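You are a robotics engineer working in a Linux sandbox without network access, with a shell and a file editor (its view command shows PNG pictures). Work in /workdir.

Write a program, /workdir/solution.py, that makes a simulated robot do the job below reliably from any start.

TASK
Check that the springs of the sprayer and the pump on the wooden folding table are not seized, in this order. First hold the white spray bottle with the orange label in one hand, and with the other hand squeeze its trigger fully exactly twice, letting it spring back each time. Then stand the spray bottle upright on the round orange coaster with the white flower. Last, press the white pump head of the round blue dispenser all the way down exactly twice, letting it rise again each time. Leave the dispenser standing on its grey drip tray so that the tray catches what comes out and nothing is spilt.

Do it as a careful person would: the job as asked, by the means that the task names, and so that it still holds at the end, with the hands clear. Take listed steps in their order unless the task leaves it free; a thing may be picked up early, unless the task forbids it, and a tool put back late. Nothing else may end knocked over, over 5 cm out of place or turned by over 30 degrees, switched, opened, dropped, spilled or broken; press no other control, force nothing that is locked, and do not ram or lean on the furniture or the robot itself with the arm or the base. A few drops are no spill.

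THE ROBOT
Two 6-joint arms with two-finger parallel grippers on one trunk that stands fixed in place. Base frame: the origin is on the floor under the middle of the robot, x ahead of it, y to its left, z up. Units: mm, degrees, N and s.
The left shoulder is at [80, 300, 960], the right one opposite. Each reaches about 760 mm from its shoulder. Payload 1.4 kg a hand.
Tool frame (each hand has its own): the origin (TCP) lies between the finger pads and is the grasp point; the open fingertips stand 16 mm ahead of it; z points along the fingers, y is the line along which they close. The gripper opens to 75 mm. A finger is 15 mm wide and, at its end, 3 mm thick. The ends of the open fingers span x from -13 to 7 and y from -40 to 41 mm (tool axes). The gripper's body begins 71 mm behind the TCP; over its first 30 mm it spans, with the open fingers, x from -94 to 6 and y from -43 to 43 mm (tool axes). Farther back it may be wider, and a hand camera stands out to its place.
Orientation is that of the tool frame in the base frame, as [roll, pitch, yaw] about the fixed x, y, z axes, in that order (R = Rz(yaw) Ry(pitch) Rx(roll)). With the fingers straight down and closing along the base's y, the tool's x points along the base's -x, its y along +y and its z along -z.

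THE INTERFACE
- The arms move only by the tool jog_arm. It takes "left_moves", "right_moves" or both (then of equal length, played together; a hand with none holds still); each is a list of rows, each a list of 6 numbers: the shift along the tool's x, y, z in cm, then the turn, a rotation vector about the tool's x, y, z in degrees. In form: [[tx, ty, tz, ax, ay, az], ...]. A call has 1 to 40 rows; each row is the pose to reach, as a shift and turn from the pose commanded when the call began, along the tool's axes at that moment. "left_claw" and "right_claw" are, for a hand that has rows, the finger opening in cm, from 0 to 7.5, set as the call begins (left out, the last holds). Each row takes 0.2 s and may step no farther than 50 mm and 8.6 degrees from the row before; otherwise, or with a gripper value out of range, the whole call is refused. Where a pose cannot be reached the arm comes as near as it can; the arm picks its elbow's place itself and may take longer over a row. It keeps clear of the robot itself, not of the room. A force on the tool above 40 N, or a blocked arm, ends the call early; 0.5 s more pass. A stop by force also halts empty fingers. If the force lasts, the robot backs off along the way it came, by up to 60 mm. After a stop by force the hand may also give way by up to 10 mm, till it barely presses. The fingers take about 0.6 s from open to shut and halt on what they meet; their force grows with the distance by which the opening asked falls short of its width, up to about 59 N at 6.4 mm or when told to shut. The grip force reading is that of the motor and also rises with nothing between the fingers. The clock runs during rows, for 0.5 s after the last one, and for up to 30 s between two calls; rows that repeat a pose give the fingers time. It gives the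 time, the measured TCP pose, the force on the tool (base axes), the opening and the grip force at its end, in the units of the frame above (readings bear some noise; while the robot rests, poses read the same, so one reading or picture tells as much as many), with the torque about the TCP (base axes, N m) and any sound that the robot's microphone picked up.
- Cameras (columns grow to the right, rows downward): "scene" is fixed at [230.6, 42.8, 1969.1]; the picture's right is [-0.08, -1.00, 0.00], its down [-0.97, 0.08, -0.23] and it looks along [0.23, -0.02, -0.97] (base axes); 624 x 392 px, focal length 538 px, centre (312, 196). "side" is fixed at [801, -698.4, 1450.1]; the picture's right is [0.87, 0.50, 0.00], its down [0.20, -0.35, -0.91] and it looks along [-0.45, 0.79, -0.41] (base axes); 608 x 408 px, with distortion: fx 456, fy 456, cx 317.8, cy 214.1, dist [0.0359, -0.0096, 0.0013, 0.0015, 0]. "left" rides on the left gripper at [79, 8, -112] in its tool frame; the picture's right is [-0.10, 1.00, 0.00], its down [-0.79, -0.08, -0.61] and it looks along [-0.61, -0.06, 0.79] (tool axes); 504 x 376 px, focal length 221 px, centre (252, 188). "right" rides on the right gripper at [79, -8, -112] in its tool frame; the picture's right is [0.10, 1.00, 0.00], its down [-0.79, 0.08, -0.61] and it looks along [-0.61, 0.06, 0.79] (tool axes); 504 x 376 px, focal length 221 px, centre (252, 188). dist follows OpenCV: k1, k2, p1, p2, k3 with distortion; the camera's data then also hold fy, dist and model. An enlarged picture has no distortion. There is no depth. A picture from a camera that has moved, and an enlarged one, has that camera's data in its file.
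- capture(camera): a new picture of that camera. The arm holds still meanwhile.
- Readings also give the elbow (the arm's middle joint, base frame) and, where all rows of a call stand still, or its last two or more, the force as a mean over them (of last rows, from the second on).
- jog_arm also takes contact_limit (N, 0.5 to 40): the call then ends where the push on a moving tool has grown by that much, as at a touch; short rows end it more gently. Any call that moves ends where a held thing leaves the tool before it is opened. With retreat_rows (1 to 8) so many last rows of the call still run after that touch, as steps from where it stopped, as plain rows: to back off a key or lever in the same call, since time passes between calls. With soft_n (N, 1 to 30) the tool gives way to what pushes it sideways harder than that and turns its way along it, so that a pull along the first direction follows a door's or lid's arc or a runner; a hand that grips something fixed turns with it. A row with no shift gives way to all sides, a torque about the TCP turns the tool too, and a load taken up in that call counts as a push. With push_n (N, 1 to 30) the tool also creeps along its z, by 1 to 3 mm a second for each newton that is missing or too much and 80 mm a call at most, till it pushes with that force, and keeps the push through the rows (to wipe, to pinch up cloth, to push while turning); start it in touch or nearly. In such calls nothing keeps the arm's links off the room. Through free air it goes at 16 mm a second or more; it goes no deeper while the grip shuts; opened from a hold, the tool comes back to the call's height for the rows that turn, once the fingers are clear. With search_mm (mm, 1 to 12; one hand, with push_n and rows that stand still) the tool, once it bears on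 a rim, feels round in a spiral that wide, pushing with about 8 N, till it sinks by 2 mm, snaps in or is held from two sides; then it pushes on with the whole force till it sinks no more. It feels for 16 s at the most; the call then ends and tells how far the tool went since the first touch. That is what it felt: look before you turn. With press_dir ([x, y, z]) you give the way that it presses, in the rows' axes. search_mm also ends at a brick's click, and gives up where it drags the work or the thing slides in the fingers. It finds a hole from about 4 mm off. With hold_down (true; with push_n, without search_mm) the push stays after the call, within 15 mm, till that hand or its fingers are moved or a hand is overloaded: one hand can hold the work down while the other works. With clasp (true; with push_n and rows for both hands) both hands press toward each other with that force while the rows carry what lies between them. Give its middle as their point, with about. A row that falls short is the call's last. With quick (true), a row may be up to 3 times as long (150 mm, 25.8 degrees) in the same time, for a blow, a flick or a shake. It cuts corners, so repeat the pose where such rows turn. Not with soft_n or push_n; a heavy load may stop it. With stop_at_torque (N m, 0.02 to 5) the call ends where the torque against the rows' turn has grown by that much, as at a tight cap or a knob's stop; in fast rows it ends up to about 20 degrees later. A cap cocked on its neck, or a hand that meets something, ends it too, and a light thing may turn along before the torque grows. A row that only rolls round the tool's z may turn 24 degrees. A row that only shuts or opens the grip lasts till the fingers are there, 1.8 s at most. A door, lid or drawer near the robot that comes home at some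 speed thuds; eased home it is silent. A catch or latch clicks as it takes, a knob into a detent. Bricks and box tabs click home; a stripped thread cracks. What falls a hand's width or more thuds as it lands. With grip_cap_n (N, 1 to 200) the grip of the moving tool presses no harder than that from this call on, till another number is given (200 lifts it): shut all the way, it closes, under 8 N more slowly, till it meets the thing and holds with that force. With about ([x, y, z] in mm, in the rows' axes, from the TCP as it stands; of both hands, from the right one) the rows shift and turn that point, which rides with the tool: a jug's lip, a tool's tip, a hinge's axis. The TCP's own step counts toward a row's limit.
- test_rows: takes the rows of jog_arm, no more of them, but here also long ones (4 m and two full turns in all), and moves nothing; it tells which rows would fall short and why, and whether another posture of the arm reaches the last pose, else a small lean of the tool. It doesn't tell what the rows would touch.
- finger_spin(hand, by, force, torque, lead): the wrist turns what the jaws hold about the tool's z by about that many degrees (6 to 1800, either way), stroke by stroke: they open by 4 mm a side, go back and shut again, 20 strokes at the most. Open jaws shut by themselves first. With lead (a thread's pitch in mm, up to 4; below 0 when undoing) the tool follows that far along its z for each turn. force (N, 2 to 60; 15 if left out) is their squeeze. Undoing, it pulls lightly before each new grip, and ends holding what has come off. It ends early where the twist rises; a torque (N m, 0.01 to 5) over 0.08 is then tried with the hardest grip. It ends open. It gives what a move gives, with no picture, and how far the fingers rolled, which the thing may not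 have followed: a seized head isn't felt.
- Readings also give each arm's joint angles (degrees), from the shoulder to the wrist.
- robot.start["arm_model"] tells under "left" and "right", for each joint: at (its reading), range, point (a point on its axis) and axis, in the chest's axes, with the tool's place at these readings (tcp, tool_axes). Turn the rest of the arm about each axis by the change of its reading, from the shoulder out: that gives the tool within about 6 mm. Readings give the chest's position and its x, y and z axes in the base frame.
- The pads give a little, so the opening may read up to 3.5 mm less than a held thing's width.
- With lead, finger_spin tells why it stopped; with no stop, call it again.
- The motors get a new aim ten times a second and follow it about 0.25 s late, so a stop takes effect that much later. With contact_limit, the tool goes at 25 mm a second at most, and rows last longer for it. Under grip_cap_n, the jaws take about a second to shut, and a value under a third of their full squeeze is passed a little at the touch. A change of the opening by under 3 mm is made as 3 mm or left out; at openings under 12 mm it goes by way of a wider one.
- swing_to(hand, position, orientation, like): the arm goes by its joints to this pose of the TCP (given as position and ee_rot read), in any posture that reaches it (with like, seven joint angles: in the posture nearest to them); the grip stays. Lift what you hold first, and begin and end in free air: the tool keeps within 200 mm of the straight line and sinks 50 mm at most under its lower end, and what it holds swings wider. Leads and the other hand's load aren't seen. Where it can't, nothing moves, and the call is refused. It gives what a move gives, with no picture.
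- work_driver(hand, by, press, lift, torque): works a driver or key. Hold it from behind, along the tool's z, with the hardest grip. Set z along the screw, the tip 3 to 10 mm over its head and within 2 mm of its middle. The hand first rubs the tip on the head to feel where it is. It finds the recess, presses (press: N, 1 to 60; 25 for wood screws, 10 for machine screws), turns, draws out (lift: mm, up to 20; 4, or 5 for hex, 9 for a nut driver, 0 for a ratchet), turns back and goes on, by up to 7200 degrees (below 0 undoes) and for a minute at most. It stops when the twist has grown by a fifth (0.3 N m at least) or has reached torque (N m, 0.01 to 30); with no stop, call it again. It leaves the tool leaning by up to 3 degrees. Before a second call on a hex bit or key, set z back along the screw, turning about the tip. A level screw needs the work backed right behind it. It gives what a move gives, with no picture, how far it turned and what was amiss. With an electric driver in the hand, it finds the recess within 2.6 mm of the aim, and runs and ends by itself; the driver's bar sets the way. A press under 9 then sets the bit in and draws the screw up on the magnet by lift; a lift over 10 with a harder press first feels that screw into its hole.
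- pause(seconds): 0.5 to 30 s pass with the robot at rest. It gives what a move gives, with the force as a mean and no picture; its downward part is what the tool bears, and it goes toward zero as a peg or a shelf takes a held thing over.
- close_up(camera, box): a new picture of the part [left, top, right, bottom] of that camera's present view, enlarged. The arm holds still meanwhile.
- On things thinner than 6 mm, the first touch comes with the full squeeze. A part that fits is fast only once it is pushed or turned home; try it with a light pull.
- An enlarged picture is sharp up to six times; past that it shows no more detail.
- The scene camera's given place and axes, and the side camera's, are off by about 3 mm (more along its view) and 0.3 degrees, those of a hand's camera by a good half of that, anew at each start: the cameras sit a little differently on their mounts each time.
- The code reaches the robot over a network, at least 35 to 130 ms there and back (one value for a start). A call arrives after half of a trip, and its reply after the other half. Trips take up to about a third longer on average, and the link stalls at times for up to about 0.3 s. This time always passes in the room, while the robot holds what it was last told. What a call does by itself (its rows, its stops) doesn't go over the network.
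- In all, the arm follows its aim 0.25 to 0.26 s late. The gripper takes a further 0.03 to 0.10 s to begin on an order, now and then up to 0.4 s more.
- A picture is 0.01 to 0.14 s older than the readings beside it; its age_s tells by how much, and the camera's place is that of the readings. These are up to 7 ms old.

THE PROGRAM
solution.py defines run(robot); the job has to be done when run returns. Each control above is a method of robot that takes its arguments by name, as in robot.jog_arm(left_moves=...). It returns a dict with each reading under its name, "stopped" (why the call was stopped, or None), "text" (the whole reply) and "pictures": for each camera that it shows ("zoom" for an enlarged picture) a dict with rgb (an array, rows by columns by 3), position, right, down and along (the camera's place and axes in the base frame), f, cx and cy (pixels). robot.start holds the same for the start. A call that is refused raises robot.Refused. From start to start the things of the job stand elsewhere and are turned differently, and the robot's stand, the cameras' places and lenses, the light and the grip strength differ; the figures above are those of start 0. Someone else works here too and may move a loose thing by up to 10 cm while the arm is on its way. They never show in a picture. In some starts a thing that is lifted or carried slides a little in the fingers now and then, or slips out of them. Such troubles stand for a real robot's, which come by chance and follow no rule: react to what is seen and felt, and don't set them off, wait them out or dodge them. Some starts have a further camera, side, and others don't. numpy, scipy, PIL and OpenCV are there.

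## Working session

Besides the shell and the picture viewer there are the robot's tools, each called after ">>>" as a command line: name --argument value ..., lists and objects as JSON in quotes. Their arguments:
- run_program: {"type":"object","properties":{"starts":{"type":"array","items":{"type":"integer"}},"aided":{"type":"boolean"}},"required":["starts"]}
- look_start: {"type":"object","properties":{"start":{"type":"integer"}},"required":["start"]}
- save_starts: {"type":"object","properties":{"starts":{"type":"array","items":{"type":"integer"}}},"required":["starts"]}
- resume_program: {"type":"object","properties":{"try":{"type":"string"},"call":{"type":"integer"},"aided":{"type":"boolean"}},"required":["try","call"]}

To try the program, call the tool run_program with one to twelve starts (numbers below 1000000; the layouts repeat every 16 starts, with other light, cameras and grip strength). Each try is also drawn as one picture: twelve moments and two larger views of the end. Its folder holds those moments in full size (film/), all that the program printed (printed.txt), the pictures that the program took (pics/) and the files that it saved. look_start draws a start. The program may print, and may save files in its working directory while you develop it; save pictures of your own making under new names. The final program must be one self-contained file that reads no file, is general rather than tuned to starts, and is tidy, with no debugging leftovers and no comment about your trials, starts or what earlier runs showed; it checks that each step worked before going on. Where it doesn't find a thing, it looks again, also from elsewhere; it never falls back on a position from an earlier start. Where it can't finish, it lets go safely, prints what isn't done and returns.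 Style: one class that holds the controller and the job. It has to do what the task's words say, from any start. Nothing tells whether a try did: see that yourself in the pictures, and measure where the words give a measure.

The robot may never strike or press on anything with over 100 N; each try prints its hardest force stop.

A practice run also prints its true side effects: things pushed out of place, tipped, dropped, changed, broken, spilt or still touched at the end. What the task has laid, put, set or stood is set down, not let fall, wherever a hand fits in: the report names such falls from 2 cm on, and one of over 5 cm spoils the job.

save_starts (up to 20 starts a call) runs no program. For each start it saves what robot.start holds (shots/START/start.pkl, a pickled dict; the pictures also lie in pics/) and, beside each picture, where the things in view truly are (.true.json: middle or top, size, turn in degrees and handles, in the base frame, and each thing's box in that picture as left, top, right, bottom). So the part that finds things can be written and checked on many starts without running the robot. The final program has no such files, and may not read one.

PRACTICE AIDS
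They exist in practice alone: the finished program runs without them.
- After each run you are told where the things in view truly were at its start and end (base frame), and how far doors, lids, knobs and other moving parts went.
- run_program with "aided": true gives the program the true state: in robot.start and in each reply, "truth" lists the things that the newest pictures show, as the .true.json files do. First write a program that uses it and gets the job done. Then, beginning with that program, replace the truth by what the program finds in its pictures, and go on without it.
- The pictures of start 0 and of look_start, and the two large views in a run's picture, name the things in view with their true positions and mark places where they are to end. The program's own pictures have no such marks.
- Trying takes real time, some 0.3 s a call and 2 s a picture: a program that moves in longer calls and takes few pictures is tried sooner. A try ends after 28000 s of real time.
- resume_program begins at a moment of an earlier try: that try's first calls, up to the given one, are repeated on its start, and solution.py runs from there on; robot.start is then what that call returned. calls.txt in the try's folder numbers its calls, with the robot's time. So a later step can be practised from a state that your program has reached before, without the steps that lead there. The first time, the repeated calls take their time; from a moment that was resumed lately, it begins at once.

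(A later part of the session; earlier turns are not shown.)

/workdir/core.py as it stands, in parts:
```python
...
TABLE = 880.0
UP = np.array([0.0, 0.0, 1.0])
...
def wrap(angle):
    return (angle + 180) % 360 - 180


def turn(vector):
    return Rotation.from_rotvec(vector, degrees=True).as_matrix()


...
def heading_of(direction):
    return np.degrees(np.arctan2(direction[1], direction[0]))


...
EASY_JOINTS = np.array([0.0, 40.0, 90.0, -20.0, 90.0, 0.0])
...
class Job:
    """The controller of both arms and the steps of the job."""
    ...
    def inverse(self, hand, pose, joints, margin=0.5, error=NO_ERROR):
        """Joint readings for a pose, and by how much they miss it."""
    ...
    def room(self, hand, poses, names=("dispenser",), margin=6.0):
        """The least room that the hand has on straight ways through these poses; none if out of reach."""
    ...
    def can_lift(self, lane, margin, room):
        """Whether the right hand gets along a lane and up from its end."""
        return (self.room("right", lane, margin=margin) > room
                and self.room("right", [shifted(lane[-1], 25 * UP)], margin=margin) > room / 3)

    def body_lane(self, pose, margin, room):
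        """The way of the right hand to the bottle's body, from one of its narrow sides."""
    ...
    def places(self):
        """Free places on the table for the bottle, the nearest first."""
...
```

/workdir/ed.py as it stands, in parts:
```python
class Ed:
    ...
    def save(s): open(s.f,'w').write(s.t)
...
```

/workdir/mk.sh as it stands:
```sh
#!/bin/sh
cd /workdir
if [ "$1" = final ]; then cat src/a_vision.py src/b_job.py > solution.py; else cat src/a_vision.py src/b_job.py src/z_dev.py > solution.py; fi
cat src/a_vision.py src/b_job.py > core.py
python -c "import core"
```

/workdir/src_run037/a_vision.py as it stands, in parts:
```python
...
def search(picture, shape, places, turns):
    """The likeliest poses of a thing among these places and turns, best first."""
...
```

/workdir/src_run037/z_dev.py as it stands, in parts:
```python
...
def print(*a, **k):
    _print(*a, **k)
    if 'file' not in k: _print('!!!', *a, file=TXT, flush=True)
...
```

```bash
cd /workdir && sed -n 1,75p runs/038_start41016/dev.txt | cut -c1-170 | grep -v "fit#" ; cat > solution.py <<'EOF'
import numpy as np
from PIL import Image
def run(robot):
    s = robot.start
    print({k: s[k] for k in s if k.startswith('right') or k in ('time', 'stopped', 'sound')})
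    for c in ('scene', 'right', 'side'):
        r = robot.capture(camera=c)
        for t in r.get('truth', []):
            if 'spray' in t['name'] and 'trigger' not in t['name'] or 'dispenser' in t['name']:
                print(c, r['time'], t['name'], np.round(t['centre'], 1), t.get('yaw'), t.get('tilt'))
EOF
```

```text
        TRUE stain spray [638.0, 5.0, 1015.0, 135.0, 0]
        TRUE orange felt co [585.0, -251.0, 882.0, -31.0, 0]
        TRUE odds and ends  [720.0, 215.0, 895.0, 90.0, 0]
        TRUE detergent disp [720.0, 240.0, 980.0, 0.0, 0]
  1   1.2 L  [386.0, 299.4, 995.2] h-104 t89.6 b-0.4 F [-1, 0, -3] w 75.0 0.1  
  2   3.8 L  [337.8, 339.5, 1116.8] h-0 t20.4 b-0.1 F [2, 0, 4] w 75.0 0.1  
  3   5.0 R  [384.6, -301.2, 994.1] h127 t89.5 b-0.1 F [-3, 1, -3] w 75.0 0.0  
  4   7.7 R  [337.8, -339.7, 1118.1] h-0 t20.3 b0.2 F [1, -2, 4] w 75.0 0.1  
   ALIGN {'scene': [0.0, 0.0, 0.0], 'side': [6.3, 9.5, 0.0]} {'scene': 1.0, 'right': 1.0, 'left': 1.0, 'side': 1.0}
=== CLEAR
 15  14.5 R fingers<grasp [337.8, -339.7, 1117.5] h0 t20.3 b0.1 F [1, -1, 2] w 50.1 0.1  
 16  17.1 R travel<grasp [540.0, -78.2, 1086.8] h45 t9.8 b-0.1 F [-7, -1, -1] w 50.1 0.1  
 19  20.0 R grasp<turn_bottle [587.1, -36.0, 1073.8] h44 t9.9 b-0.1 F [-7, -3, -2] w 50.1 0.0  
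 21  21.7 R creep<enter [595.2, -28.5, 1072.0] h45 t10.0 b-0.1 F [-7, -2, -1] w 50.1 0.0  
 22  22.9 R creep<enter [601.5, -21.2, 1072.6] h45 t10.1 b0.1 F [-5, -2, -2] w 50.1 0.0  
 23  24.0 R creep<enter [609.1, -12.8, 1072.7] h44 t10.0 b0.2 F [-5, -3, -2] w 50.1 0.1  
 24  25.0 R creep<enter [616.6, -6.3, 1073.1] h45 t9.9 b0.2 F [-7, -4, -2] w 50.1 0.0  
 25  26.1 R creep<enter [623.4, -0.0, 1073.1] h45 t9.9 b0.2 F [-2, -1, 0] w 50.1 0.1  
 26  27.2 R creep<enter [630.3, 6.6, 1071.0] h45 t10.0 b0.1 F [-8, -4, -2] w 50.1 0.0  
 27  29.0 R fingers<grasp [630.3, 6.7, 1070.7] h45 t10.3 b0.4 F [-4, -2, -1] w 32.1 54.6  
 28  30.4 R lift<grasp [630.2, 7.8, 1089.7] h44 t10.5 b6.6 F [-14, -7, -13] w 32.1 54.9  
        TRUE stain spray [637.0, 7.0, 1030.0, 134.0, 1]
 29  31.2 R lift<grasp [629.8, 6.3, 1085.6] h45 t11.7 b7.6 F [-8, -2, -10] w 32.1 55.2  
        TRUE stain spray [634.0, 6.0, 1026.0, 134.0, 2]
 30  35.3 R turn_bottle<work_bottle [610.8, -55.0, 1099.0] h65 t10.2 b7.6 F [9, 2, -7] w 32.1 55.1  
        TRUE stain spray [617.0, -54.0, 1039.0, 154.0, 1]
 31  36.7 R set_down<turn_bottle [611.5, -54.5, 1073.4] h65 t10.0 b7.4 F [2, 1, -4] w 32.1 55.2  
        TRUE stain spray [618.0, -53.0, 1015.0, 154.0, 1]
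 32  37.7 R set_down<turn_bottle [611.6, -54.9, 1072.6] h65 t10.3 b4.7 F [-5, -2, -7] w 32.1 55.0  
 33  38.7 R set_down<turn_bottle [612.0, -55.2, 1072.0] h65 t10.5 b2.6 F [-2, 0, -3] w 32.1 54.6  
 34  39.6 R set_down<turn_bottle [612.3, -55.6, 1070.6] h65 t10.6 b0.3 F [-3, 0, 3] w 32.1 55.0  
 35  41.4 R fingers<let_go [612.2, -55.5, 1068.5] h65 t10.8 b0.5 F [0, 0, 2] w 50.1 0.0  
=== CLEAR
 36  43.4 R withdraw<clear_hands [569.9, -141.4, 1068.7] h64 t11.1 b0.0 F [3, 1, -2] w 50.1 0.1  
 37  46.0 R travel<withdraw [337.0, -338.7, 1115.2] h-0 t20.4 b0.3 F [0, 1, -2] w 50.1 0.0  
 41  48.7 R fingers<grasp [336.7, -338.8, 1115.6] h-1 t20.5 b0.5 F [0, 2, -3] w 75.0 0.1  
 42  51.5 R travel<grasp [463.0, 26.7, 1001.1] h-28 t23.1 b0.2 F [-5, -13, -3] w 75.0 0.2  
 45  54.7 R grasp<work_bottle [528.9, -6.6, 952.1] h-28 t22.3 b-0.7 F [2, 4, 1] w 75.0 0.1  
 47  56.2 R creep<enter [537.5, -10.3, 947.0] h-28 t22.8 b-0.8 F [-2, -2, 0] w 75.0 0.0  
 48  57.4 R creep<enter [546.4, -16.2, 946.7] h-28 t23.0 b-0.8 F [3, 5, 1] w 75.0 0.0  
 49  58.6 R creep<enter [553.1, -22.1, 938.9] h-28 t23.5 b-0.3 F [-4, -2, 0] w 75.0 0.0  
 50  59.8 R creep<enter [566.4, -24.4, 944.0] h-27 t22.8 b-0.7 F [0, 0, 1] w 75.0 0.1  
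 51  60.8 R creep<enter [572.9, -30.1, 942.5] h-28 t23.1 b-0.4 F [-4, -5, 1] w 75.0 0.1  
 52  61.9 R creep<enter [582.0, -34.6, 941.2] h-28 t22.9 b-0.6 F [-2, 0, 0] w 75.0 0.1  
 53  63.1 R creep<enter [589.1, -39.9, 937.1] h-28 t23.1 b-0.7 F [-6, -4, 0] w 75.0 0.0  
 54  64.4 R creep<enter [600.4, -43.6, 936.0] h-28 t23.2 b-0.4 F [-8, -8, -1] w 75.0 0.0  
 55  65.3 R creep<enter [608.5, -48.4, 938.3] h-28 t23.1 b0.1 F [-1, 1, 1] w 75.0 0.1  
 56  67.1 R fingers<grasp [609.0, -47.3, 938.5] h-28 t23.1 b0.1 F [-5, -2, 1] w 56.4 55.7  
        TRUE stain spray [617.0, -56.0, 1015.0, 151.0, 0]
 57  68.8 R lift<grasp [606.7, -50.8, 956.1] h-28 t23.8 b7.7 F [-12, -10, -12] w 56.4 54.7  
        TRUE stain spray [616.0, -57.0, 1030.0, 151.0, 2]
 58  69.6 R lift<grasp [609.6, -45.1, 962.1] h-27 t22.9 b7.2 F [-6, -5, -10] w 56.4 55.1  
        TRUE stain spray [618.0, -56.0, 1036.0, 151.0, 0]
```

>>> resume_program --try "runs/037_start41016" --call 29 --aided true

```text
start 41016: the program crashed; ended at 32 s after 1 calls; force stops 0; side effects: spray tipped; detergent was pushed out of place; spray was dropped, not set down; picture: runs/039_start41016/film.png
truly, at the start (base frame, mm): stain spray middle [638.0, 5.0, 1015.0], turned 135.0 degrees; stain spray trigger middle [663.0, -21.0, 1105.0], turned to -0.0 degrees (shut 0.0, open 20.0); orange felt coaster with transfer middle [585.0, -251.0, 882.0], turned -31.0 degrees; detergent pump middle [720.0, 217.0, 1076.0], slid to -0.0 (shut 0.0, open 18.0); blue washcloth middle [643.0, -502.0, 883.0], its own corners [[536.0, -405.0, 883.0], [544.0, -603.0, 883.0], [743.0, -595.0, 884.0], [735.0, -398.0, 884.0]], 100% lying open; odds and ends tray middle [720.0, 215.0, 895.0], turned 90.0 degrees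; detergent dispenser middle [720.0, 240.0, 980.0], turned 0.0 degrees; spare pacs drawer middle [747.0, -420.0, 750.0], slid to 0.0 (shut 0.0, open 336.0); stain kit drawer middle [747.0, 460.0, 750.0], slid to 0.0 (shut 0.0, open 336.0); kitchen scale tare button middle [814.0, -245.0, 899.0], slid to -0.0 (shut 0.0, open 2.0); stain brush middle [820.0, 380.0, 897.0], turned -80.0 degrees
truly, at the end (base frame, mm): stain spray middle [785.0, 86.0, 907.0], turned 120.0 degrees; stain spray trigger middle [881.0, 100.0, 905.0], turned to -0.0 degrees (shut 0.0, open 20.0); orange felt coaster with transfer middle [585.0, -251.0, 882.0], turned -31.0 degrees; detergent pump middle [693.0, 225.0, 1058.0], slid to -0.0 (shut 0.0, open 18.0); detergent dispenser middle [712.0, 252.0, 966.0], turned 9.0 degrees; odds and ends tray middle [722.0, 238.0, 895.0], turned 101.0 degrees; kitchen scale tare button middle [814.0, -245.0, 899.0], slid to -0.0 (shut 0.0, open 2.0); sock drawer middle [747.0, 20.0, 750.0], slid to -0.0 (shut 0.0, open 336.0); kitchen scale middle [900.0, -190.0, 889.0], turned -90.0 degrees
truly, parts that move: stain spray trigger turns from 0 (shut) to 20 (open) degrees: -0 at the start, -0 to -0 on the way, -0 at the end; detergent pump slides from 0 (shut) to 18 (open) mm: -0 at the start, -0 to -0 on the way, -0 at the end; spare pacs drawer slides from 0 (shut) to 336 (open) mm: 0 at the start, 0 to 0 on the way, 0 at the end; stain kit drawer slides from 0 (shut) to 336 (open) mm: 0 at the start, 0 to 0 on the way, 0 at the end; kitchen scale tare button slides from 0 (shut) to 2 (open) mm: -0 at the start, -0 to -0 on the way, -0 at the end; sock drawer slides from 0 (shut) to 336 (open) mm: -0 at the start, -0 to -0 on the way, -0 at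 the end
{'stopped': 'stopped in row 1 (right hand): the held thing left the tool; the commanded pose is now the measured one', 'time': 32.4, 'right_position': [646.1, 11.6, 1147.5], 'right_ee_rot': [-167.5, 88.7, -124.1], 'right_force': [0.5, -0.1, -3.2], 'right_moment': [-0.11, 0.16, -0.06], 'right_gripper_width': 0.0, 'right_finger_force': 42.7, 'right_joint angles': [23.0, 37.7, 0.0, 59.6, -5.9, 69.6, -0.8], 'right_elbow': [227.1, -228.8, 1169.0], "right joints allow a turn about the tool's z of": [110.0, -110.0]}
Traceback (most recent call last):
  File "solution.py", line 10, in run
    print(c, r['time'], t['name'], np.round(t['centre'], 1), t.get('yaw'), t.get('tilt'))
             ~^^^^^^^^
KeyError: 'time'
```

```bash
cd /workdir && cat > solution.py <<'EOF'
import numpy as np
from PIL import Image
def run(robot):
    s = robot.start
    print({k: s[k] for k in s if k.startswith('right') or k in ('time', 'stopped', 'sound')})
    for i in range(9):
        r = robot.capture(camera='scene' if i % 2 == 0 else 'right')
        for t in r.get('truth', []):
            if 'spray' in t['name'] and 'trigger' not in t['name']:
                print(i, t['name'], np.round(t['centre'], 1), t.get('yaw'), t.get('tilt'))
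    r = robot.pause(seconds=0.5)
    print({k: r[k] for k in r if k.startswith('right') or k in ('time', 'stopped', 'sound')})
EOF
```

```text
(no output)
```

>>> resume_program --try "runs/037_start41016" --call 28 --aided true

```text
start 41016: the program ran to its end; ended at 31 s after 10 calls; force stops 0; side effects: spray tipped; detergent was pushed out of place; spray was dropped, not set down; picture: runs/040_start41016/film.png
truly, at the start (base frame, mm): stain spray middle [638.0, 5.0, 1015.0], turned 135.0 degrees; stain spray trigger middle [663.0, -21.0, 1105.0], turned to -0.0 degrees (shut 0.0, open 20.0); orange felt coaster with transfer middle [585.0, -251.0, 882.0], turned -31.0 degrees; detergent pump middle [720.0, 217.0, 1076.0], slid to -0.0 (shut 0.0, open 18.0); blue washcloth middle [643.0, -502.0, 883.0], its own corners [[536.0, -405.0, 883.0], [544.0, -603.0, 883.0], [743.0, -595.0, 884.0], [735.0, -398.0, 884.0]], 100% lying open; odds and ends tray middle [720.0, 215.0, 895.0], turned 90.0 degrees; detergent dispenser middle [720.0, 240.0, 980.0], turned 0.0 degrees; spare pacs drawer middle [747.0, -420.0, 750.0], slid to 0.0 (shut 0.0, open 336.0); stain kit drawer middle [747.0, 460.0, 750.0], slid to 0.0 (shut 0.0, open 336.0); kitchen scale tare button middle [814.0, -245.0, 899.0], slid to -0.0 (shut 0.0, open 2.0); stain brush middle [820.0, 380.0, 897.0], turned -80.0 degrees
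truly, at the end (base frame, mm): stain spray middle [785.0, 86.0, 907.0], turned 120.0 degrees; stain spray trigger middle [881.0, 100.0, 905.0], turned to -0.0 degrees (shut 0.0, open 20.0); orange felt coaster with transfer middle [585.0, -251.0, 882.0], turned -31.0 degrees; detergent pump middle [693.0, 225.0, 1058.0], slid to -0.0 (shut 0.0, open 18.0); detergent dispenser middle [712.0, 252.0, 966.0], turned 9.0 degrees; odds and ends tray middle [722.0, 238.0, 895.0], turned 101.0 degrees; kitchen scale tare button middle [814.0, -245.0, 899.0], slid to -0.0 (shut 0.0, open 2.0); sock drawer middle [747.0, 20.0, 750.0], slid to -0.0 (shut 0.0, open 336.0); kitchen scale middle [900.0, -190.0, 889.0], turned -90.0 degrees
truly, parts that move: stain spray trigger turns from 0 (shut) to 20 (open) degrees: -0 at the start, -0 to -0 on the way, -0 at the end; detergent pump slides from 0 (shut) to 18 (open) mm: -0 at the start, -0 to 0.1 on the way, -0 at the end; spare pacs drawer slides from 0 (shut) to 336 (open) mm: 0 at the start, 0 to 0 on the way, 0 at the end; stain kit drawer slides from 0 (shut) to 336 (open) mm: 0 at the start, 0 to 0 on the way, 0 at the end; kitchen scale tare button slides from 0 (shut) to 2 (open) mm: -0 at the start, -0 to -0 on the way, -0 at the end; sock drawer slides from 0 (shut) to 336 (open) mm: -0 at the start, -0 to -0 on the way, -0 at the end
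{'stopped': None, 'time': 29.8, 'right_position': [642.7, 10.2, 1112.0], 'right_ee_rot': [165.2, 82.4, -151.3], 'right_force': [-2.1, -1.3, -4.9], 'right_moment': [-0.07, 0.13, -0.05], 'right_gripper_width': 13.2, 'right_finger_force': 0.1, 'right_joint angles': [23.1, 38.5, 0.0, 60.7, -1.3, 69.6, -0.8], 'right_elbow': [229.1, -227.8, 1167.0], "right joints allow a turn about the tool's z of": [110.0, -110.0]}
0 stain spray [ 663.   33. 1016.] 121.0 17
1 stain spray [ 680.   39. 1013.] 121.0 25
2 stain spray [ 696.   48. 1006.] 121.0 33
3 stain spray [728.  67. 984.] 120.0 51
4 stain spray [761.  87. 934.] 120.0 78
5 stain spray [775.  91. 913.] 117.0 99
6 stain spray [780.  99. 921.] 119.0 99
7 stain spray [781.  97. 916.] 116.0 88
8 stain spray [784.  89. 911.] 119.0 92
{'stopped': None, 'time': 31.4, 'right_position': [646.2, 11.6, 1147.4], 'right_ee_rot': [-167.5, 88.7, -124.1], 'right_force': [-0.7, -0.8, -3.0], 'right_mean force': [0.34, -0.17, -2.88], 'right_moment': [-0.04, 0.15, -0.03], 'right_gripper_width': 0.0, 'right_finger_force': 42.2, 'right_joint angles': [23.0, 37.7, 0.0, 59.6, -5.9, 69.6, -0.8], 'right_elbow': [227.0, -229.0, 1169.0]}
```

```bash
cd /workdir && cat > solution.py <<'EOF'
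import numpy as np
from PIL import Image
def run(robot):
    s = robot.start
    print({k: s[k] for k in s if k.startswith('right') or k in ('time', 'stopped', 'sound')})
    for i in range(2):
        r = robot.capture(camera='scene' if i % 2 == 0 else 'right')
        for t in r.get('truth', []):
            if 'spray' in t['name'] and 'trigger' not in t['name']:
                print(i, t['name'], np.round(t['centre'], 1), t.get('yaw'), t.get('tilt'))
    robot.close_up(camera='right', box=[170, 110, 340, 237])
    robot.close_up(camera='scene', box=[300, 160, 396, 220])
    r = robot.pause(seconds=2)
    print({k: r[k] for k in r if k.startswith('right') or k in ('time', 'stopped', 'sound')})
EOF
```

```text
(no output)
```

>>> resume_program --try "runs/037_start41016" --call 27 --aided true

```text
start 41016: the program ran to its end; ended at 31 s after 5 calls; force stops 0; side effects: spray is still touched; picture: runs/041_start41016/film.png
truly, at the start (base frame, mm): stain spray middle [638.0, 5.0, 1015.0], turned 135.0 degrees; stain spray trigger middle [663.0, -21.0, 1105.0], turned to -0.0 degrees (shut 0.0, open 20.0); orange felt coaster with transfer middle [585.0, -251.0, 882.0], turned -31.0 degrees; detergent pump middle [720.0, 217.0, 1076.0], slid to -0.0 (shut 0.0, open 18.0); blue washcloth middle [643.0, -502.0, 883.0], its own corners [[536.0, -405.0, 883.0], [544.0, -603.0, 883.0], [743.0, -595.0, 884.0], [735.0, -398.0, 884.0]], 100% lying open; odds and ends tray middle [720.0, 215.0, 895.0], turned 90.0 degrees; detergent dispenser middle [720.0, 240.0, 980.0], turned 0.0 degrees; spare pacs drawer middle [747.0, -420.0, 750.0], slid to 0.0 (shut 0.0, open 336.0); stain kit drawer middle [747.0, 460.0, 750.0], slid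 to 0.0 (shut 0.0, open 336.0); kitchen scale tare button middle [814.0, -245.0, 899.0], slid to -0.0 (shut 0.0, open 2.0); stain brush middle [820.0, 380.0, 897.0], turned -80.0 degrees
truly, at the end (base frame, mm): stain spray middle [638.0, 6.0, 1015.0], turned 133.0 degrees; stain spray trigger middle [663.0, -21.0, 1105.0], turned to -0.0 degrees (shut 0.0, open 20.0); orange felt coaster with transfer middle [585.0, -251.0, 882.0], turned -31.0 degrees; detergent pump middle [720.0, 217.0, 1076.0], slid to -0.0 (shut 0.0, open 18.0); detergent dispenser middle [720.0, 240.0, 980.0], turned 0.0 degrees; odds and ends tray middle [720.0, 215.0, 895.0], turned 90.0 degrees; sock drawer middle [747.0, 20.0, 750.0], slid to -0.0 (shut 0.0, open 336.0); kitchen scale tare button middle [814.0, -245.0, 899.0], slid to -0.0 (shut 0.0, open 2.0); kitchen scale middle [900.0, -190.0, 889.0], turned -90.0 degrees
truly, parts that move: stain spray trigger turns from 0 (shut) to 20 (open) degrees: -0 at the start, -0 to -0 on the way, -0 at the end; detergent pump slides from 0 (shut) to 18 (open) mm: -0 at the start, -0 to -0 on the way, -0 at the end; spare pacs drawer slides from 0 (shut) to 336 (open) mm: 0 at the start, 0 to 0 on the way, 0 at the end; stain kit drawer slides from 0 (shut) to 336 (open) mm: 0 at the start, 0 to 0 on the way, 0 at the end; kitchen scale tare button slides from 0 (shut) to 2 (open) mm: -0 at the start, -0 to -0 on the way, -0 at the end; sock drawer slides from 0 (shut) to 336 (open) mm: -0 at the start, -0 to -0 on the way, -0 at the end
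{'stopped': None, 'time': 28.4, 'right_position': [639.1, 6.5, 1067.1], 'right_ee_rot': [165.1, 78.6, -151.5], 'right_force': [-4.3, -0.4, -0.7], 'right_mean force': [-3.87, -2.14, 0.01], 'right_moment': [-0.11, 0.06, 0.04], 'right_gripper_width': 32.1, 'right_finger_force': 55.1, 'right_joint angles': [22.9, 38.5, 0.0, 67.5, -4.2, 69.6, -1.2], 'right_elbow': [230.1, -228.0, 1167.0], "right joints allow a turn about the tool's z of": [120.0, -110.0]}
0 stain spray [ 638.    6. 1015.] 133.0 0
1 stain spray [ 638.    6. 1015.] 133.0 0
{'stopped': None, 'time': 31.3, 'right_position': [639.1, 6.5, 1067.1], 'right_ee_rot': [165.1, 78.6, -151.5], 'right_force': [-4.3, -1.6, -0.2], 'right_mean force': [-3.22, -1.9, -0.16], 'right_moment': [-0.05, 0.01, 0.01], 'right_gripper_width': 32.1, 'right_finger_force': 55.0, 'right_joint angles': [22.9, 38.5, 0.0, 67.5, -4.2, 69.6, -1.2], 'right_elbow': [230.1, -228.0, 1167.0]}
```

```bash
cd /workdir && ls runs/041_start41016/pics; python3 -c "
from PIL import Image
import glob
fs=sorted(glob.glob('runs/041_start41016/pics/*zoom.png'))
ims=[Image.open(f).convert('RGB') for f in fs]
print([i.size for i in ims])
W=Image.new('RGB',(sum(i.size[0] for i in ims),max(i.size[1] for i in ims)))
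x=0
for i in ims: W.paste(i,(x,0)); x+=i.size[0]
W.save('v_41016b.png')"; sed -n 1,140p src/a_vision.py
```

```text
033_scene.json
033_scene.png
034_right.json
034_right.png
035_zoom.json
035_zoom.png
036_zoom.json
036_zoom.png
[(504, 376), (624, 392)]
"""Works the trigger of the spray bottle twice, stands the bottle on the coaster
and presses the pump of the dispenser twice.

Things are found by fitting the outlines of solid models to the pictures. The fixed
cameras tell where they stand; the hand cameras correct the arms on the way there.
A pose is a pair (position in mm, rotation matrix); angles are in degrees.
"""
from contextlib import suppress

import cv2
import numpy as np
from scipy.spatial import ConvexHull
from scipy.spatial.transform import Rotation

TABLE = 880.0
UP = np.array([0.0, 0.0, 1.0])
WHITE, ORANGE, BLUE, EDGE = range(4)


# ---------------------------------------------------------------- geometry

def unit(v):
    return v / (np.linalg.norm(v, axis=-1, keepdims=True) + 1e-9)


def ramp(value, low, high):
    return np.clip((value - low) / (high - low), 0, 1)


def wrap(angle):
    return (angle + 180) % 360 - 180


def turn(vector):
    return Rotation.from_rotvec(vector, degrees=True).as_matrix()


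def turn_of(matrix):
    return Rotation.from_matrix(matrix).as_rotvec(degrees=True)


def heading_of(direction):
    return np.degrees(np.arctan2(direction[1], direction[0]))


def level(heading):
    return turn(heading * UP)[:, 0]


def pointing(heading, tilt):
    """Tool axes with the fingers along the heading, tilted down, closing level."""
    return turn(heading * UP) @ turn([0, 90 + tilt, 0])


def chain(a, b):
    return a[0] + a[1] @ b[0], a[1] @ b[1]


def invert(pose):
    return -pose[1].T @ pose[0], pose[1].T


def shifted(pose, by):
    return pose[0] + by, pose[1]


def placed(pose, points):
    return np.asarray(points) @ np.swapaxes(pose[1], -1, -2) + pose[0]


def between(a, b, part):
    return a[0] + part * (b[0] - a[0]), turn(part * turn_of(b[1] @ a[1].T)) @ a[1]


def gap(a, b):
    """Distance and angle between two poses."""
    return np.linalg.norm(a[0] - b[0]), np.linalg.norm(turn_of(a[1].T @ b[1]))


# ---------------------------------------------------------------- models of the things

def lathe(*rings):
    """Points of rings (height, radius) or (height, half length, half width, squareness)."""
    a = np.linspace(0, 2 * np.pi, 32, endpoint=False)
    points = []
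    for z, rx, *oval in rings:
        ry, e = oval or (rx, 2)
        k = (abs(np.cos(a)) ** e + abs(np.sin(a)) ** e) ** (-1 / e)
        points.append(np.c_[rx * k * np.cos(a), ry * k * np.sin(a), np.full(len(a), z)])
    return np.vstack(points)


def slab(half, bevel, *corners):
    """Points of a bevelled plate with these (x, z) corners."""
    corners = np.array(corners, float)
    sides = unit(np.roll(corners, -1, 0) - corners)
    inner = corners + bevel * unit(sides - np.roll(sides, 1, 0))
    return np.array([(x, side * y, z) for ring, y in ((corners, half - bevel), (inner, half))
                     for x, z in ring for side in (-1, 1)])


def tube(radius, a, b):
    """Points of a tube between two (x, z) places."""
    ring = lathe((0, radius)) @ turn([0, 90 - heading_of(np.subtract(b, a)), 0]).T
    return np.vstack([ring + (x, 0, z) for x, z in (a, b)])


def label(side, half, low, high):
    """Points on the border of one of the bottle's labels, and the way out of it at each."""
    def wall(x):
        return side * 29 * (1 - abs(x / 53) ** 2.71) ** (1 / 2.71)
    border = [((x, wall(x), z), (0, 0, way)) for x in np.linspace(4 - half, half - 4, 14)
              for z, way in ((low, -1), (high, 1))]
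    border += [((x, wall(x), z), (0.01 * x, wall(1.01 * x) - wall(x), 0))
               for x in (-half, half) for z in np.linspace(low + 4, high - 4, 14)]
    points, ways = np.array(border).transpose(1, 0, 2)
    return points, unit(ways)


def model(parts, marks=(), labels=()):
    """Convex parts (colour, points), telling spots (colour, point) and labels."""
    faces = [np.unique(ConvexHull(points).equations.round(5), axis=0) for _, points in parts]
    return dict(parts=parts, faces=faces, marks=marks, labels=labels)


def bottle_model():
    """The spray bottle and its trigger alone: foot at the origin, nozzle along -x."""
    rings = [(0, 48.7, 27.7, 2.71), (5, 53, 29, 2.71), (100, 53, 29, 2.71), (110, 49.5, 27, 2.71),
             (120, 44.7, 24.3, 2.5), (140, 34.3, 21, 2.3), (160, 23.6, 20.5, 2.1),
             (172, 17.1, 16.9, 2), (181, 13.8), (206.4, 13.8)]
    trigger = [(ORANGE, slab(6.8, 1, (-39.6, 247), (-31, 244), (-39.7, 217.8), (-47.1, 218.8))),
               (ORANGE, slab(6.8, 1, (-47.1, 219.8), (-39.7, 219.8), (-38.6, 199.1), (-43.9, 199.1)))]
    parts = [(EDGE, lathe(*rings[:3])), (WHITE, lathe(*rings[2:6])), (WHITE, lathe(*rings[5:8])),
             (WHITE, lathe(*rings[7:9])), (WHITE, lathe(*rings[8:])),
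             (ORANGE, lathe((206.4, 16.5), (223.8, 16.5), (225.8, 14.5))),
             (ORANGE, lathe((225.8, 11), (238, 11))),
             (WHITE, slab(12.1, 2.5, (-44.2, 246.8), (-44.2, 266), (-42.2, 268), (24, 264.3),
                          (29.3, 262), (34, 252), (17, 235), (-11, 236.7))),
             (WHITE, slab(12.1, 2.5, (33, 255), (39.9, 231), (38.4, 225.3), (34.4, 224.3), (15, 236))),
             (ORANGE, slab(7.8, 1, (-57.8, 250.1), (-57.8, 265.2), (-44.2, 265.2), (-44.2, 250.1)))]
```

View /workdir/v_41016b.png

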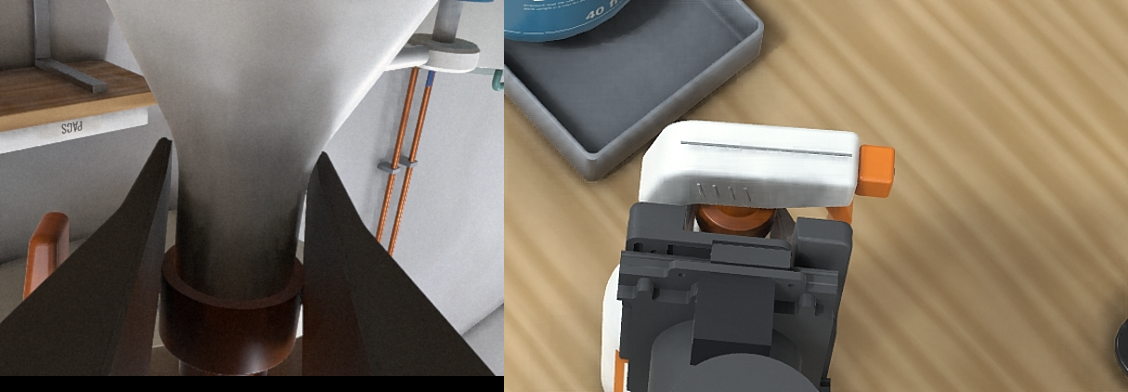

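```bash
cd /workdir && grep -n "def gripper_model" -A 22 src/a_vision.py; python3 - <<'EOF'
import glob,re
for f in sorted(glob.glob('runs/0[23]*/dev.txt')):
    L=open(f).read().splitlines()
    out=[]
    neck=False
    for i,l in enumerate(L):
        m=re.search(r' R (\S+) .* w ([\d.]+) ([\d.]+)',l)
        if m and 20<float(m.group(2))<40 and float(m.group(3))>20: out.append(m.group(2))
    ev=[l[:60]+'..'+l[-90:-45] for l in L if 'left the tool' in l and not l.startswith('!!!')]
    tr=[l[4:70] for l in L if l.startswith('!!!') and 'done' not in l]
    if out or ev or tr: print(f[5:-8], sorted(set(out)), tr[:3])
EOF
```

```text
158:def gripper_model(width):
159-    """The fingers, the palm and the motor of a hand, in its tool frame."""
160-    corners = [(7.5, 17, 3.5), (-6, 17, 3.5), (7.5, -50, 27), (-53, -40, 20),
161-               (-94, -58, 30), (-94, -71, 30), (7.5, -71, 30)]
162-    finger = np.array([(x, width / 2 + y, z) for x, z, thickness in corners for y in (-1, thickness)])
163-    palm = np.array([(x, y, z) for x in (-94, 8) for y in (-46, 46) for z in (-101.0, -68.0)])
164-    motor = lathe((-200, 36), (-101, 36)) - (44, 0, 0)
165-    return model([(EDGE, part) for part in (finger, finger * (1, -1, 1), palm, motor)])
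166-
167-
168-BOTTLE, BOTTLE_BODY, TRIGGER = bottle_model()
169-DISPENSER, DISPENSER_BODY, PUMP_HEAD, DISPENSER_ON_TRAY = dispenser_model()
170-COASTER = model([(ORANGE, lathe((0, 47.5), (4.5, 47.5)))],
171-                [(WHITE, (0, 15, 5))] + [(ORANGE, 40 * level(a) + 5 * UP) for a in range(0, 360, 90)])
172-THINGS = {"bottle": BOTTLE, "coaster": COASTER, "dispenser": DISPENSER}
173-TRIGGER_PIVOT = np.array([-33.0, 0.0, 248.0])
174-PUMP_TOP, PUMP_STROKE = 205.0, 18.0
175-
176-
177-def entries(shape, eye, points):
178-    """For each part, how far along the rays from the eye to the points they enter it."""
179-    found = []
180-    for faces in shape["faces"]:
020_start1 ['32.1', '32.6'] ['Trying again: the bottle is not in the right hand as it was.', 'Trying again: the bottle is not in the right hand as it was.']
020_start8 ['32.0', '32.3', '32.6'] ['Trying again: the right hand cannot reach where it has to go.', 'Trying again: the right hand cannot reach where it has to go.', 'Trying again: the right hand cannot reach where it has to go.']
021_start10 ['32.6'] []
021_start12 ['32.5'] []
021_start14 ['32.0'] []
021_start3 [] ['Trying again: the bottle is not in the right hand as it was.']
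022_start7 [] ['RuntimeError: the dispenser is not to be seen']
023_start17 ['32.2'] []
023_start18 [] ['Trying again: the trigger was not pulled all the way.']
023_start21 [] ['']
023_start24 ['32.4'] []
023_start29 [] ['Trying again: the trigger was not pulled all the way.', 'Trying again: the right hand does not get to its place.', 'Trying again: the right hand does not get to its place.']
023_start42 ['32.2', '32.4'] []
023_start44 ['32.5'] []
023_start46 ['31.8'] []
026_start18 [] ['Trying again: the right hand does not see what it is going to.']
026_start23 [] ['Trying again: the left fingers do not get round the trigger.', 'Trying again: the bottle is not in the right hand as it was.', 'Trying again: the left fingers do not get round the trigger.']
026_start24 ['32.4'] ['Trying again: the left hand does not see what it is going to.', 'Trying again: the left hand does not see what it is going to.', 'Trying again: the left hand does not see what it is going to.']
027_start21 [] ['KeyError']
027_start23 [] ['KeyError']
027_start24 ['32.4'] ['KeyError']
028_start18 [] ['Trying again: the right arm was stopped: stopped in row 1 (right h', 'Trying again: the bottle has slid far down in the fingers.']
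028_start23 [] ['Trying again: the bottle is not in the right hand as it was.', 'Trying again: the bottle is not to be seen.', 'Trying again: the bottle is not to be seen.']
028_start24 ['32.4'] []
029_start18 [] ['Trying again: the bottle has slid far down in the fingers.', 'Trying again: the bottle has slid far down in the fingers.']
029_start23 [] ['Trying again: the bottle has slid far down in the fingers.', 'Trying again: the right hand does not see what it is going to.']
029_start24 ['32.2'] []
030_start2001 ['32.3'] ['Trying again: the right arm was stopped: stopped in row 1 (right h', 'Trying again: the bottle has slid far down in the fingers.']
030_start6005 [] ['Trying again: the bottle has slid far down in the fingers.', 'Trying again: the bottle is not to be seen.', 'Trying again: the bottle is not to be seen.']
030_start7014 [] ['Trying again: the right hand does not see what it is going to.', 'Trying again: the bottle has slid far down in the fingers.']
031_start6005 [] ['Trying again: the bottle has slid far down in the fingers.', 'Trying again: the bottle has slid far down in the fingers.', 'Trying again: the bottle has slid far down in the fingers.']
031_start9016 ['31.9', '32.2'] []
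031_start9018 ['32.5'] []
031_start9019 [] ['Trying again: the coaster is not to be seen.', 'Trying again: the coaster is not to be seen.', 'Trying again: the coaster is not to be seen.']
031_start9020 ['32.0'] []
031_start9022 ['32.3'] []
034_start20015 [] ['Trying again: the bottle has slid far down in the fingers.']
034_start20024 ['31.8'] []
034_start9019 ['31.5'] ['Trying again: the right arm was stopped: stopped in row 5 (right h']
035_start30000 [] ['FAKE bottle [65.5, 32.1, 0.0] 7 ', 'Trying again: the bottle cannot be reached.', 'FAKE coaster [62.3, -12.3, 0.0] 0 ']
035_start30001 ['30.2', '30.8'] ['FAKE bottle [-30.2, -23.5, 0.0] 2 skip', 'FAKE coaster [68.2, 24.7, 0.0] 0 ', 'Trying again: the bottle is not to be seen.']
035_start30002 [] ['FAKE bottle [-27.9, -31.3, 0.0] -9 skip', 'FAKE coaster [-76.2, -17.4, 0.0] 0 ', 'Trying again: the bottle is not to be seen.']
035_start30003 [] ['FAKE bottle [-19.9, -69.8, 0.0] -12 ', 'Trying again: the bottle has been moved.', 'FAKE dispenser [-18.3, -69.1, 0.0] 0 ']
035_start30004 [] ['FAKE bottle [-66.5, -19.2, 0.0] -7 skip', 'Trying again: the right hand does not see what it is going to.', 'FAKE dispenser [27.3, 52.3, 0.0] 0 ']
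035_start30005 [] ['FAKE bottle [-8.1, -43.6, 0.0] 1 ', 'Trying again: the bottle has been moved.', 'FAKE coaster [-32.8, -39.2, 0.0] 0 ']
035_start30006 [] ['FAKE bottle [55.6, -53.7, 0.0] -6 ', 'Trying again: the bottle has been moved.', 'FAKE coaster [-42.0, 2.8, 0.0] 0 ']
035_start30009 [] ['FAKE bottle [-36.6, -25.2, 0.0] 7 ', 'Trying again: the bottle has been moved.', 'FAKE coaster [-13.8, 93.5, 0.0] 0 ']
036_start30008 ['31.6', '31.9', '32.1'] []
036_start30010 ['32.3'] []
036_start30011 [] ['Trying again: the right arm was stopped: stopped in row 20 (right ']
036_start30012 ['32.3'] []
036_start30014 ['31.8', '31.9'] []
036_start30015 [] ['Trying again: the bottle has slid far down in the fingers.']
038_start41016 ['32.1'] []
```

```bash
cd /workdir && for r in 030_start2001 034_start9019 036_start30011 028_start18; do echo "== $r"; grep -v "fit#\|creep<enter" runs/$r/dev.txt | cut -c1-150 | awk '/fingers<grasp/{p=1} p{print; n++} /^!!!/{if(p){m++; if(m==1) stop=n+3}} stop&&n>=stop{exit}' | tail -22; done
```

```text
== 030_start2001
 11  12.2 R fingers<grasp [336.8, -339.3, 1122.2] h-0 t19.1 b-0.2 F [1, -1, 2] w 50.0 0.0  
 12  14.4 R travel<grasp [498.6, -91.7, 1080.7] h3 t10.1 b-0.4 F [-5, -4, -2] w 50.0 0.0  
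 15  17.6 R grasp<turn_bottle [565.4, -87.9, 1072.7] h4 t10.1 b-0.2 F [-8, -3, -2] w 50.0 0.0  
 23  27.1 R fingers<grasp [627.1, -86.4, 1069.7] h3 t10.7 b0.1 F [-5, -1, 0] w 32.3 55.1  
 24  28.9 R lift<grasp [629.2, -86.4, 1124.9] h3 t6.3 b5.0 F [5, 3, -4] w 32.9 0.1  
        TRUE stain spray [650.0, -92.0, 1019.0, 73.0, 8]
 25  30.4 R turn_bottle<work_bottle [629.1, -87.9, 1183.6] h2 t-2.4 b0.0 F [1, 1, 1] w 0.0 38.4 stopped in row 1 (right hand): the held thing left the
        TRUE stain spray [636.0, -104.0, 1015.0, 76.0, 1]
!!! Trying again: the right arm was stopped: stopped in row 1 (right hand): the held thing left the tool; the commanded pose is now the measured one.
=== CLEAR
 26  32.4 R fingers<clear_hands [629.3, -88.2, 1182.5] h2 t-2.5 b-0.2 F [3, 0, 2] w 49.6 0.0  
 27  34.5 R withdraw<clear_hands [534.0, -94.0, 1185.2] h3 t-2.1 b0.4 F [6, 3, 4] w 49.6 0.0  
== 034_start9019
 16  14.9 R fingers<grasp [335.6, -338.7, 1117.7] h-0 t20.8 b0.0 F [1, 1, 3] w 74.9 0.1  
 17  17.6 R travel<grasp [353.5, 6.8, 1002.3] h-10 t23.3 b0.4 F [0, -9, -2] w 74.9 0.0  
 20  20.9 R grasp<work_bottle [424.6, -6.0, 948.6] h-11 t22.9 b0.3 F [-1, -1, 3] w 74.9 0.0  
 31  33.2 R fingers<grasp [514.0, -21.7, 938.7] h-10 t22.6 b-0.2 F [-4, -5, 0] w 56.3 45.3  
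 32  34.8 R lift<grasp [513.2, -22.8, 951.3] h-10 t23.8 b7.7 F [6, 6, -10] w 56.3 45.2  
        TRUE stain spray [514.0, -20.0, 1023.0, 170.0, 1]
 33  35.5 R lift<grasp [513.4, -21.7, 960.3] h-10 t23.2 b8.5 F [0, 0, -12] w 56.3 45.2  
        TRUE stain spray [514.0, -21.0, 1033.0, 170.0, 1]
 35  37.8 R bring<present_bottle [536.2, -13.7, 1050.1] h4 t9.3 b0.0 F [-2, -2, -1] w 31.5 45.6 stopped in row 5 (right hand): the held thing left the
        TRUE stain spray [518.0, -12.0, 1016.0, -178.0, 6]
!!! Trying again: the right arm was stopped: stopped in row 5 (right hand): the held thing left the tool; the commanded pose is now the measured one.
=== CLEAR
 36  40.8 R set_down<park [576.1, 8.9, 1049.5] h0 t22.7 b0.0 F [-6, -6, 0] w 31.5 44.8  
        TRUE stain spray [549.0, 8.0, 1021.0, 179.0, 14]
== 036_start30011
 13  13.9 R fingers<grasp [337.0, -338.3, 1113.5] h-0 t21.2 b0.2 F [2, 1, 2] w 75.0 0.1  
 14  16.7 R travel<grasp [353.3, 9.4, 1001.8] h-10 t22.8 b-0.2 F [0, -9, -2] w 75.0 0.1  
 17  19.9 R grasp<work_bottle [423.5, -8.3, 947.7] h-11 t23.1 b-0.0 F [-1, 2, 2] w 75.0 0.1  
 28  32.3 R fingers<grasp [513.7, -22.8, 936.2] h-10 t22.8 b-0.5 F [-5, -4, 0] w 56.4 46.0  
 29  33.9 R lift<grasp [514.5, -22.8, 950.9] h-10 t23.4 b7.0 F [-1, -1, -13] w 56.4 46.4  
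        TRUE stain spray [515.0, -21.0, 1026.0, 170.0, 1]
 30  34.7 R lift<grasp [513.2, -21.6, 958.5] h-10 t23.2 b7.5 F [0, -1, -12] w 56.4 46.9  
        TRUE stain spray [515.0, -21.0, 1034.0, 170.0, 1]
 32  40.6 R bring<present_bottle [525.9, -9.7, 1021.8] h55 t12.2 b0.0 F [-1, -1, 1] w 43.3 44.8 stopped in row 20 (right hand): the held thing left th
        TRUE stain spray [513.0, -18.0, 1017.0, -131.0, 3]
!!! Trying again: the right arm was stopped: stopped in row 20 (right hand): the held thing left the tool; the commanded pose is now the measured one.
=== CLEAR
 33  42.4 R fingers<clear_hands [526.0, -9.9, 1021.9] h55 t12.2 b0.0 F [0, 0, -1] w 75.0 0.1  
        TRUE stain spray [507.0, -15.0, 1016.0, -132.0, 3]
== 028_start18
 11  11.7 R fingers<grasp [338.2, -339.3, 1123.8] h0 t19.3 b0.1 F [1, 1, 2] w 74.9 0.1  
 12  13.9 R travel<grasp [538.6, -265.4, 991.1] h51 t30.3 b-1.3 F [-7, 2, -2] w 74.9 0.0  
 15  16.9 R grasp<work_bottle [579.5, -214.4, 927.3] h51 t32.1 b-0.3 F [-10, 1, -1] w 74.9 0.0  
        TRUE stain spray [642.0, -138.0, 1016.0, 51.0, 2]
 25  29.0 R fingers<grasp [636.0, -150.4, 926.3] h50 t31.0 b0.0 F [-4, -1, 1] w 58.4 29.8  
        TRUE stain spray [647.0, -140.0, 1016.0, 48.0, 4]
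 26  30.6 R lift<grasp [631.0, -149.9, 934.9] h51 t32.7 b8.4 F [-2, 0, -11] w 57.7 26.5  
        TRUE stain spray [643.0, -138.0, 1020.0, 48.0, 6]
 27  31.9 R lift<grasp [634.3, -154.5, 958.9] h50 t31.0 b0.0 F [-5, 0, 0] w 58.8 0.1 stopped in row 1 (right hand): the arm was blocked; the commanded
        TRUE stain spray [630.0, -151.0, 1020.0, 50.0, 8]
!!! Trying again: the right arm was stopped: stopped in row 1 (right hand): the arm was blocked; the commanded pose is now the measured one.
=== CLEAR
 28  33.5 R set_down<park [646.4, -147.2, 954.0] h51 t25.3 b-4.5 F [0, -1, 8] w 56.0 32.4  
        TRUE stain spray [638.0, -147.0, 1016.0, 52.0, 2]
```

```bash
cd /workdir && ls shots | tr '\n' ' '; python3 - <<'EOF'
import pickle,glob,json,numpy as np
s=pickle.load(open('shots/0/start.pkl','rb'))
print(s['arm_model']['right']['range'])
seen={}
for d in sorted(glob.glob('shots/*'),key=lambda x:int(x.split('/')[1])):
    n=int(d.split('/')[1])
    fs=glob.glob(d+'/**/*scene*.true.json',recursive=True)
    if not fs: continue
    t=json.load(open(fs[0])); t=t if isinstance(t,list) else t.get('things',t)
    g={x['name']:x for x in t}
    b=g.get('stain spray'); p=g.get('detergent dispenser'); c=[v for k,v in g.items() if 'coaster' in k]
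    seen.setdefault(n%16,[]).append((n,np.round(b['centre'][:2]).tolist(),b.get('yaw'),np.round(p['centre'][:2]).tolist(),np.round(c[0]['centre'][:2]).tolist() if c else None))
for k in sorted(seen): print(k,seen[k][0],seen[k][-1])
EOF
```

```text
0 1 10 11 12 13 14 15 2 20000 20001 20002 20003 20004 20005 20006 20007 20008 20009 20010 20011 20012 20013 20014 20015 20016 20017 20018 20019 20020 20021 20022 20023 20024 20025 20026 20027 20028 20029 20030 20031 20032 20033 20034 20035 20036 20037 20038 3 4 5 6 7 8 9 9019 [[-148.0, 173.0], [-88.0, 118.0], [0.0, 0.0], [2.0, 175.0], [-88.0, 88.0], [2.0, 178.0], [-118.0, 118.0]]
0 (0, [613.0, -52.0], 73.0, [570.0, 212.0], [433.0, -88.0]) (20032, [613.0, -52.0], 73.0, [570.0, 212.0], [433.0, -88.0])
1 (1, [634.0, -95.0], 94.0, [620.0, 167.0], [491.0, -368.0]) (20033, [634.0, -95.0], 94.0, [620.0, 167.0], [491.0, -368.0])
2 (2, [637.0, -140.0], 51.0, [670.0, 124.0], [627.0, -390.0]) (20034, [637.0, -140.0], 51.0, [670.0, 124.0], [627.0, -390.0])
3 (3, [570.0, -65.0], -135.0, [620.0, 140.0], [565.0, -371.0]) (20035, [570.0, -65.0], -135.0, [620.0, 140.0], [565.0, -371.0])
4 (4, [535.0, -32.0], -141.0, [620.0, 228.0], [525.0, -232.0]) (20036, [535.0, -32.0], -141.0, [620.0, 228.0], [525.0, -232.0])
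5 (5, [537.0, 22.0], 6.0, [559.0, 200.0], [457.0, -80.0]) (20037, [537.0, 22.0], 6.0, [559.0, 200.0], [457.0, -80.0])
6 (6, [610.0, -32.0], 7.0, [563.0, 150.0], [554.0, -250.0]) (20038, [610.0, -32.0], 7.0, [563.0, 150.0], [554.0, -250.0])
7 (7, [508.0, -79.0], 3.0, [537.0, 200.0], [444.0, -324.0]) (20023, [508.0, -79.0], 3.0, [537.0, 200.0], [444.0, -324.0])
8 (8, [638.0, 5.0], 135.0, [720.0, 240.0], [585.0, -251.0]) (20024, [638.0, 5.0], 135.0, [720.0, 240.0], [585.0, -251.0])
9 (9, [532.0, -30.0], -23.0, [570.0, 232.0], [449.0, -251.0]) (20025, [532.0, -30.0], -23.0, [570.0, 232.0], [449.0, -251.0])
10 (10, [601.0, -11.0], 103.0, [579.0, 200.0], [503.0, -258.0]) (20026, [601.0, -11.0], 103.0, [579.0, 200.0], [503.0, -258.0])
11 (11, [514.0, -21.0], 170.0, [620.0, 240.0], [596.0, -272.0]) (20027, [514.0, -21.0], 170.0, [620.0, 240.0], [596.0, -272.0])
12 (12, [588.0, -157.0], 76.0, [588.0, 150.0], [495.0, -294.0]) (20028, [588.0, -157.0], 76.0, [588.0, 150.0], [495.0, -294.0])
13 (13, [654.0, -33.0], 23.0, [670.0, 172.0], [520.0, -262.0]) (20029, [654.0, -33.0], 23.0, [670.0, 172.0], [520.0, -262.0])
14 (14, [489.0, -67.0], -47.0, [576.0, 150.0], [473.0, -247.0]) (20030, [489.0, -67.0], -47.0, [576.0, 150.0], [473.0, -247.0])
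15 (15, [597.0, -86.0], -133.0, [590.0, 150.0], [559.0, -247.0]) (20031, [597.0, -86.0], -133.0, [590.0, 150.0], [559.0, -247.0])
```

```bash
cd /workdir && ./mk.sh final && cmp solution.py solution_final_run037.py && cat > t_neck.py <<'EOF'
import pickle, json, glob, numpy as np
from core import *
class R: pass
for n in (1, 8, 10, 12, 14):
    r = R(); r.start = pickle.load(open(f'shots/{n}/start.pkl', 'rb')); j = Job(r)
    t = json.load(open(glob.glob(f'shots/{n}/**/*scene*.true.json', recursive=True)[0])); t = t if isinstance(t, list) else t['things']
    g = {x['name']: x for x in t}; b = g['stain spray']; d = g['detergent dispenser']; c = [v for k, v in g.items() if 'coaster' in k][0]
    pose = np.r_[b['centre'][:2], TABLE], turn(b['yaw'] * UP)
    j.things = dict(bottle=pose, coaster=(np.r_[c['centre'][:2], TABLE], np.eye(3)), dispenser=(np.r_[d['centre'][:2], TABLE], turn(-90 * UP)))
    heading = min((wrap(heading_of(pose[1][:, 1]) + side) for side in (0, 180)), key=lambda a: abs(a - 20))
    for tilt in (10, -10, -20, -28):
        def nl(pose, heading): return j.lane(pose, heading, 10, (130, 205)) + j.lane(pose, heading, tilt, (66, 185), (1, 185))
        lane = nl(pose, heading)
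        goals = [(abs(angle) + 6 * rank, place, angle) for rank, place in enumerate(j.places()) for angle in range(-90, 91, 10)]
        got = None
        for _, place, angle in sorted(goals, key=lambda goal: goal[0])[:400]:
            goal = place, turn((angle + heading_of(pose[1][:, 0])) * UP)
            if j.can_lift(nl(goal, heading + angle), 9, 20) and j.body_lane(goal, 13, 35): got = place[:2], angle; break
        print(n, 'h%.0f' % heading, 'tilt', tilt, 'room %.0f' % j.room('right', lane, margin=2), j.can_lift(lane, 2, 10), np.round(j.inverse('right', lane[-1], EASY_JOINTS)[0]), got)
EOF
python3 t_neck.py
```

```text
1 h4 tilt 10 room 88 True [ 25.  27.  87. -13. 111.   4.] (array([634., -95.]), -30)
1 h4 tilt -10 room 91 True [ 26.  30. 103. -54. 111.  -4.] (array([634., -95.]), -30)
1 h4 tilt -20 room 92 True [ 26.  36. 105. -72. 110.  -8.] None
1 h4 tilt -28 room 0 False [ 25.  42. 103. -85. 109. -10.] None
8 h45 tilt 10 room 128 True [23. 38. 70. -7. 68. -4.] (array([618., -35.]), 20)
8 h45 tilt -10 room 133 True [ 22.  39.  88. -48.  67.   4.] (array([638., -15.]), 30)
8 h45 tilt -20 room 132 True [ 22.  44.  89. -65.  68.   8.] None
8 h45 tilt -28 room 0 False [ 22.  50.  88. -78.  70.  11.] None
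10 h13 tilt 10 room 44 True [ 33.  28.  86. -13. 110.   4.] (array([561., -11.]), -20)
10 h13 tilt -10 room 45 True [ 34.  31. 102. -53. 111.  -4.] (array([561., -11.]), -20)
10 h13 tilt -20 room 46 True [ 34.  36. 104. -71. 110.  -7.] None
10 h13 tilt -28 room 0 False [ 34.  42. 102. -84. 108. -10.] None
12 h-14 tilt 10 room 119 True [ 26.  17. 100. -14. 129.   8.] (array([ 588., -157.]), -10)
12 h-14 tilt -10 room 119 True [ 27.  23. 114. -61. 130.  -9.] (array([ 588., -157.]), -10)
12 h-14 tilt -20 room 0 False [ 27.  30. 116. -82. 128. -17.] None
12 h-14 tilt -28 room 0 False [ 27.  37. 116. -88. 125. -22.] None
14 h43 tilt 10 room 118 True [ 22.   1. 120. -20.  69.  -4.] (array([489., -67.]), 30)
14 h43 tilt -10 room 123 True [ 21.   7. 135. -63.  68.   4.] (array([489., -47.]), -50)
14 h43 tilt -20 room 0 False [ 21.  16. 138. -85.  69.   8.] None
14 h43 tilt -28 room 0 False [ 21.  23. 139. -88.  71.  11.] None
```

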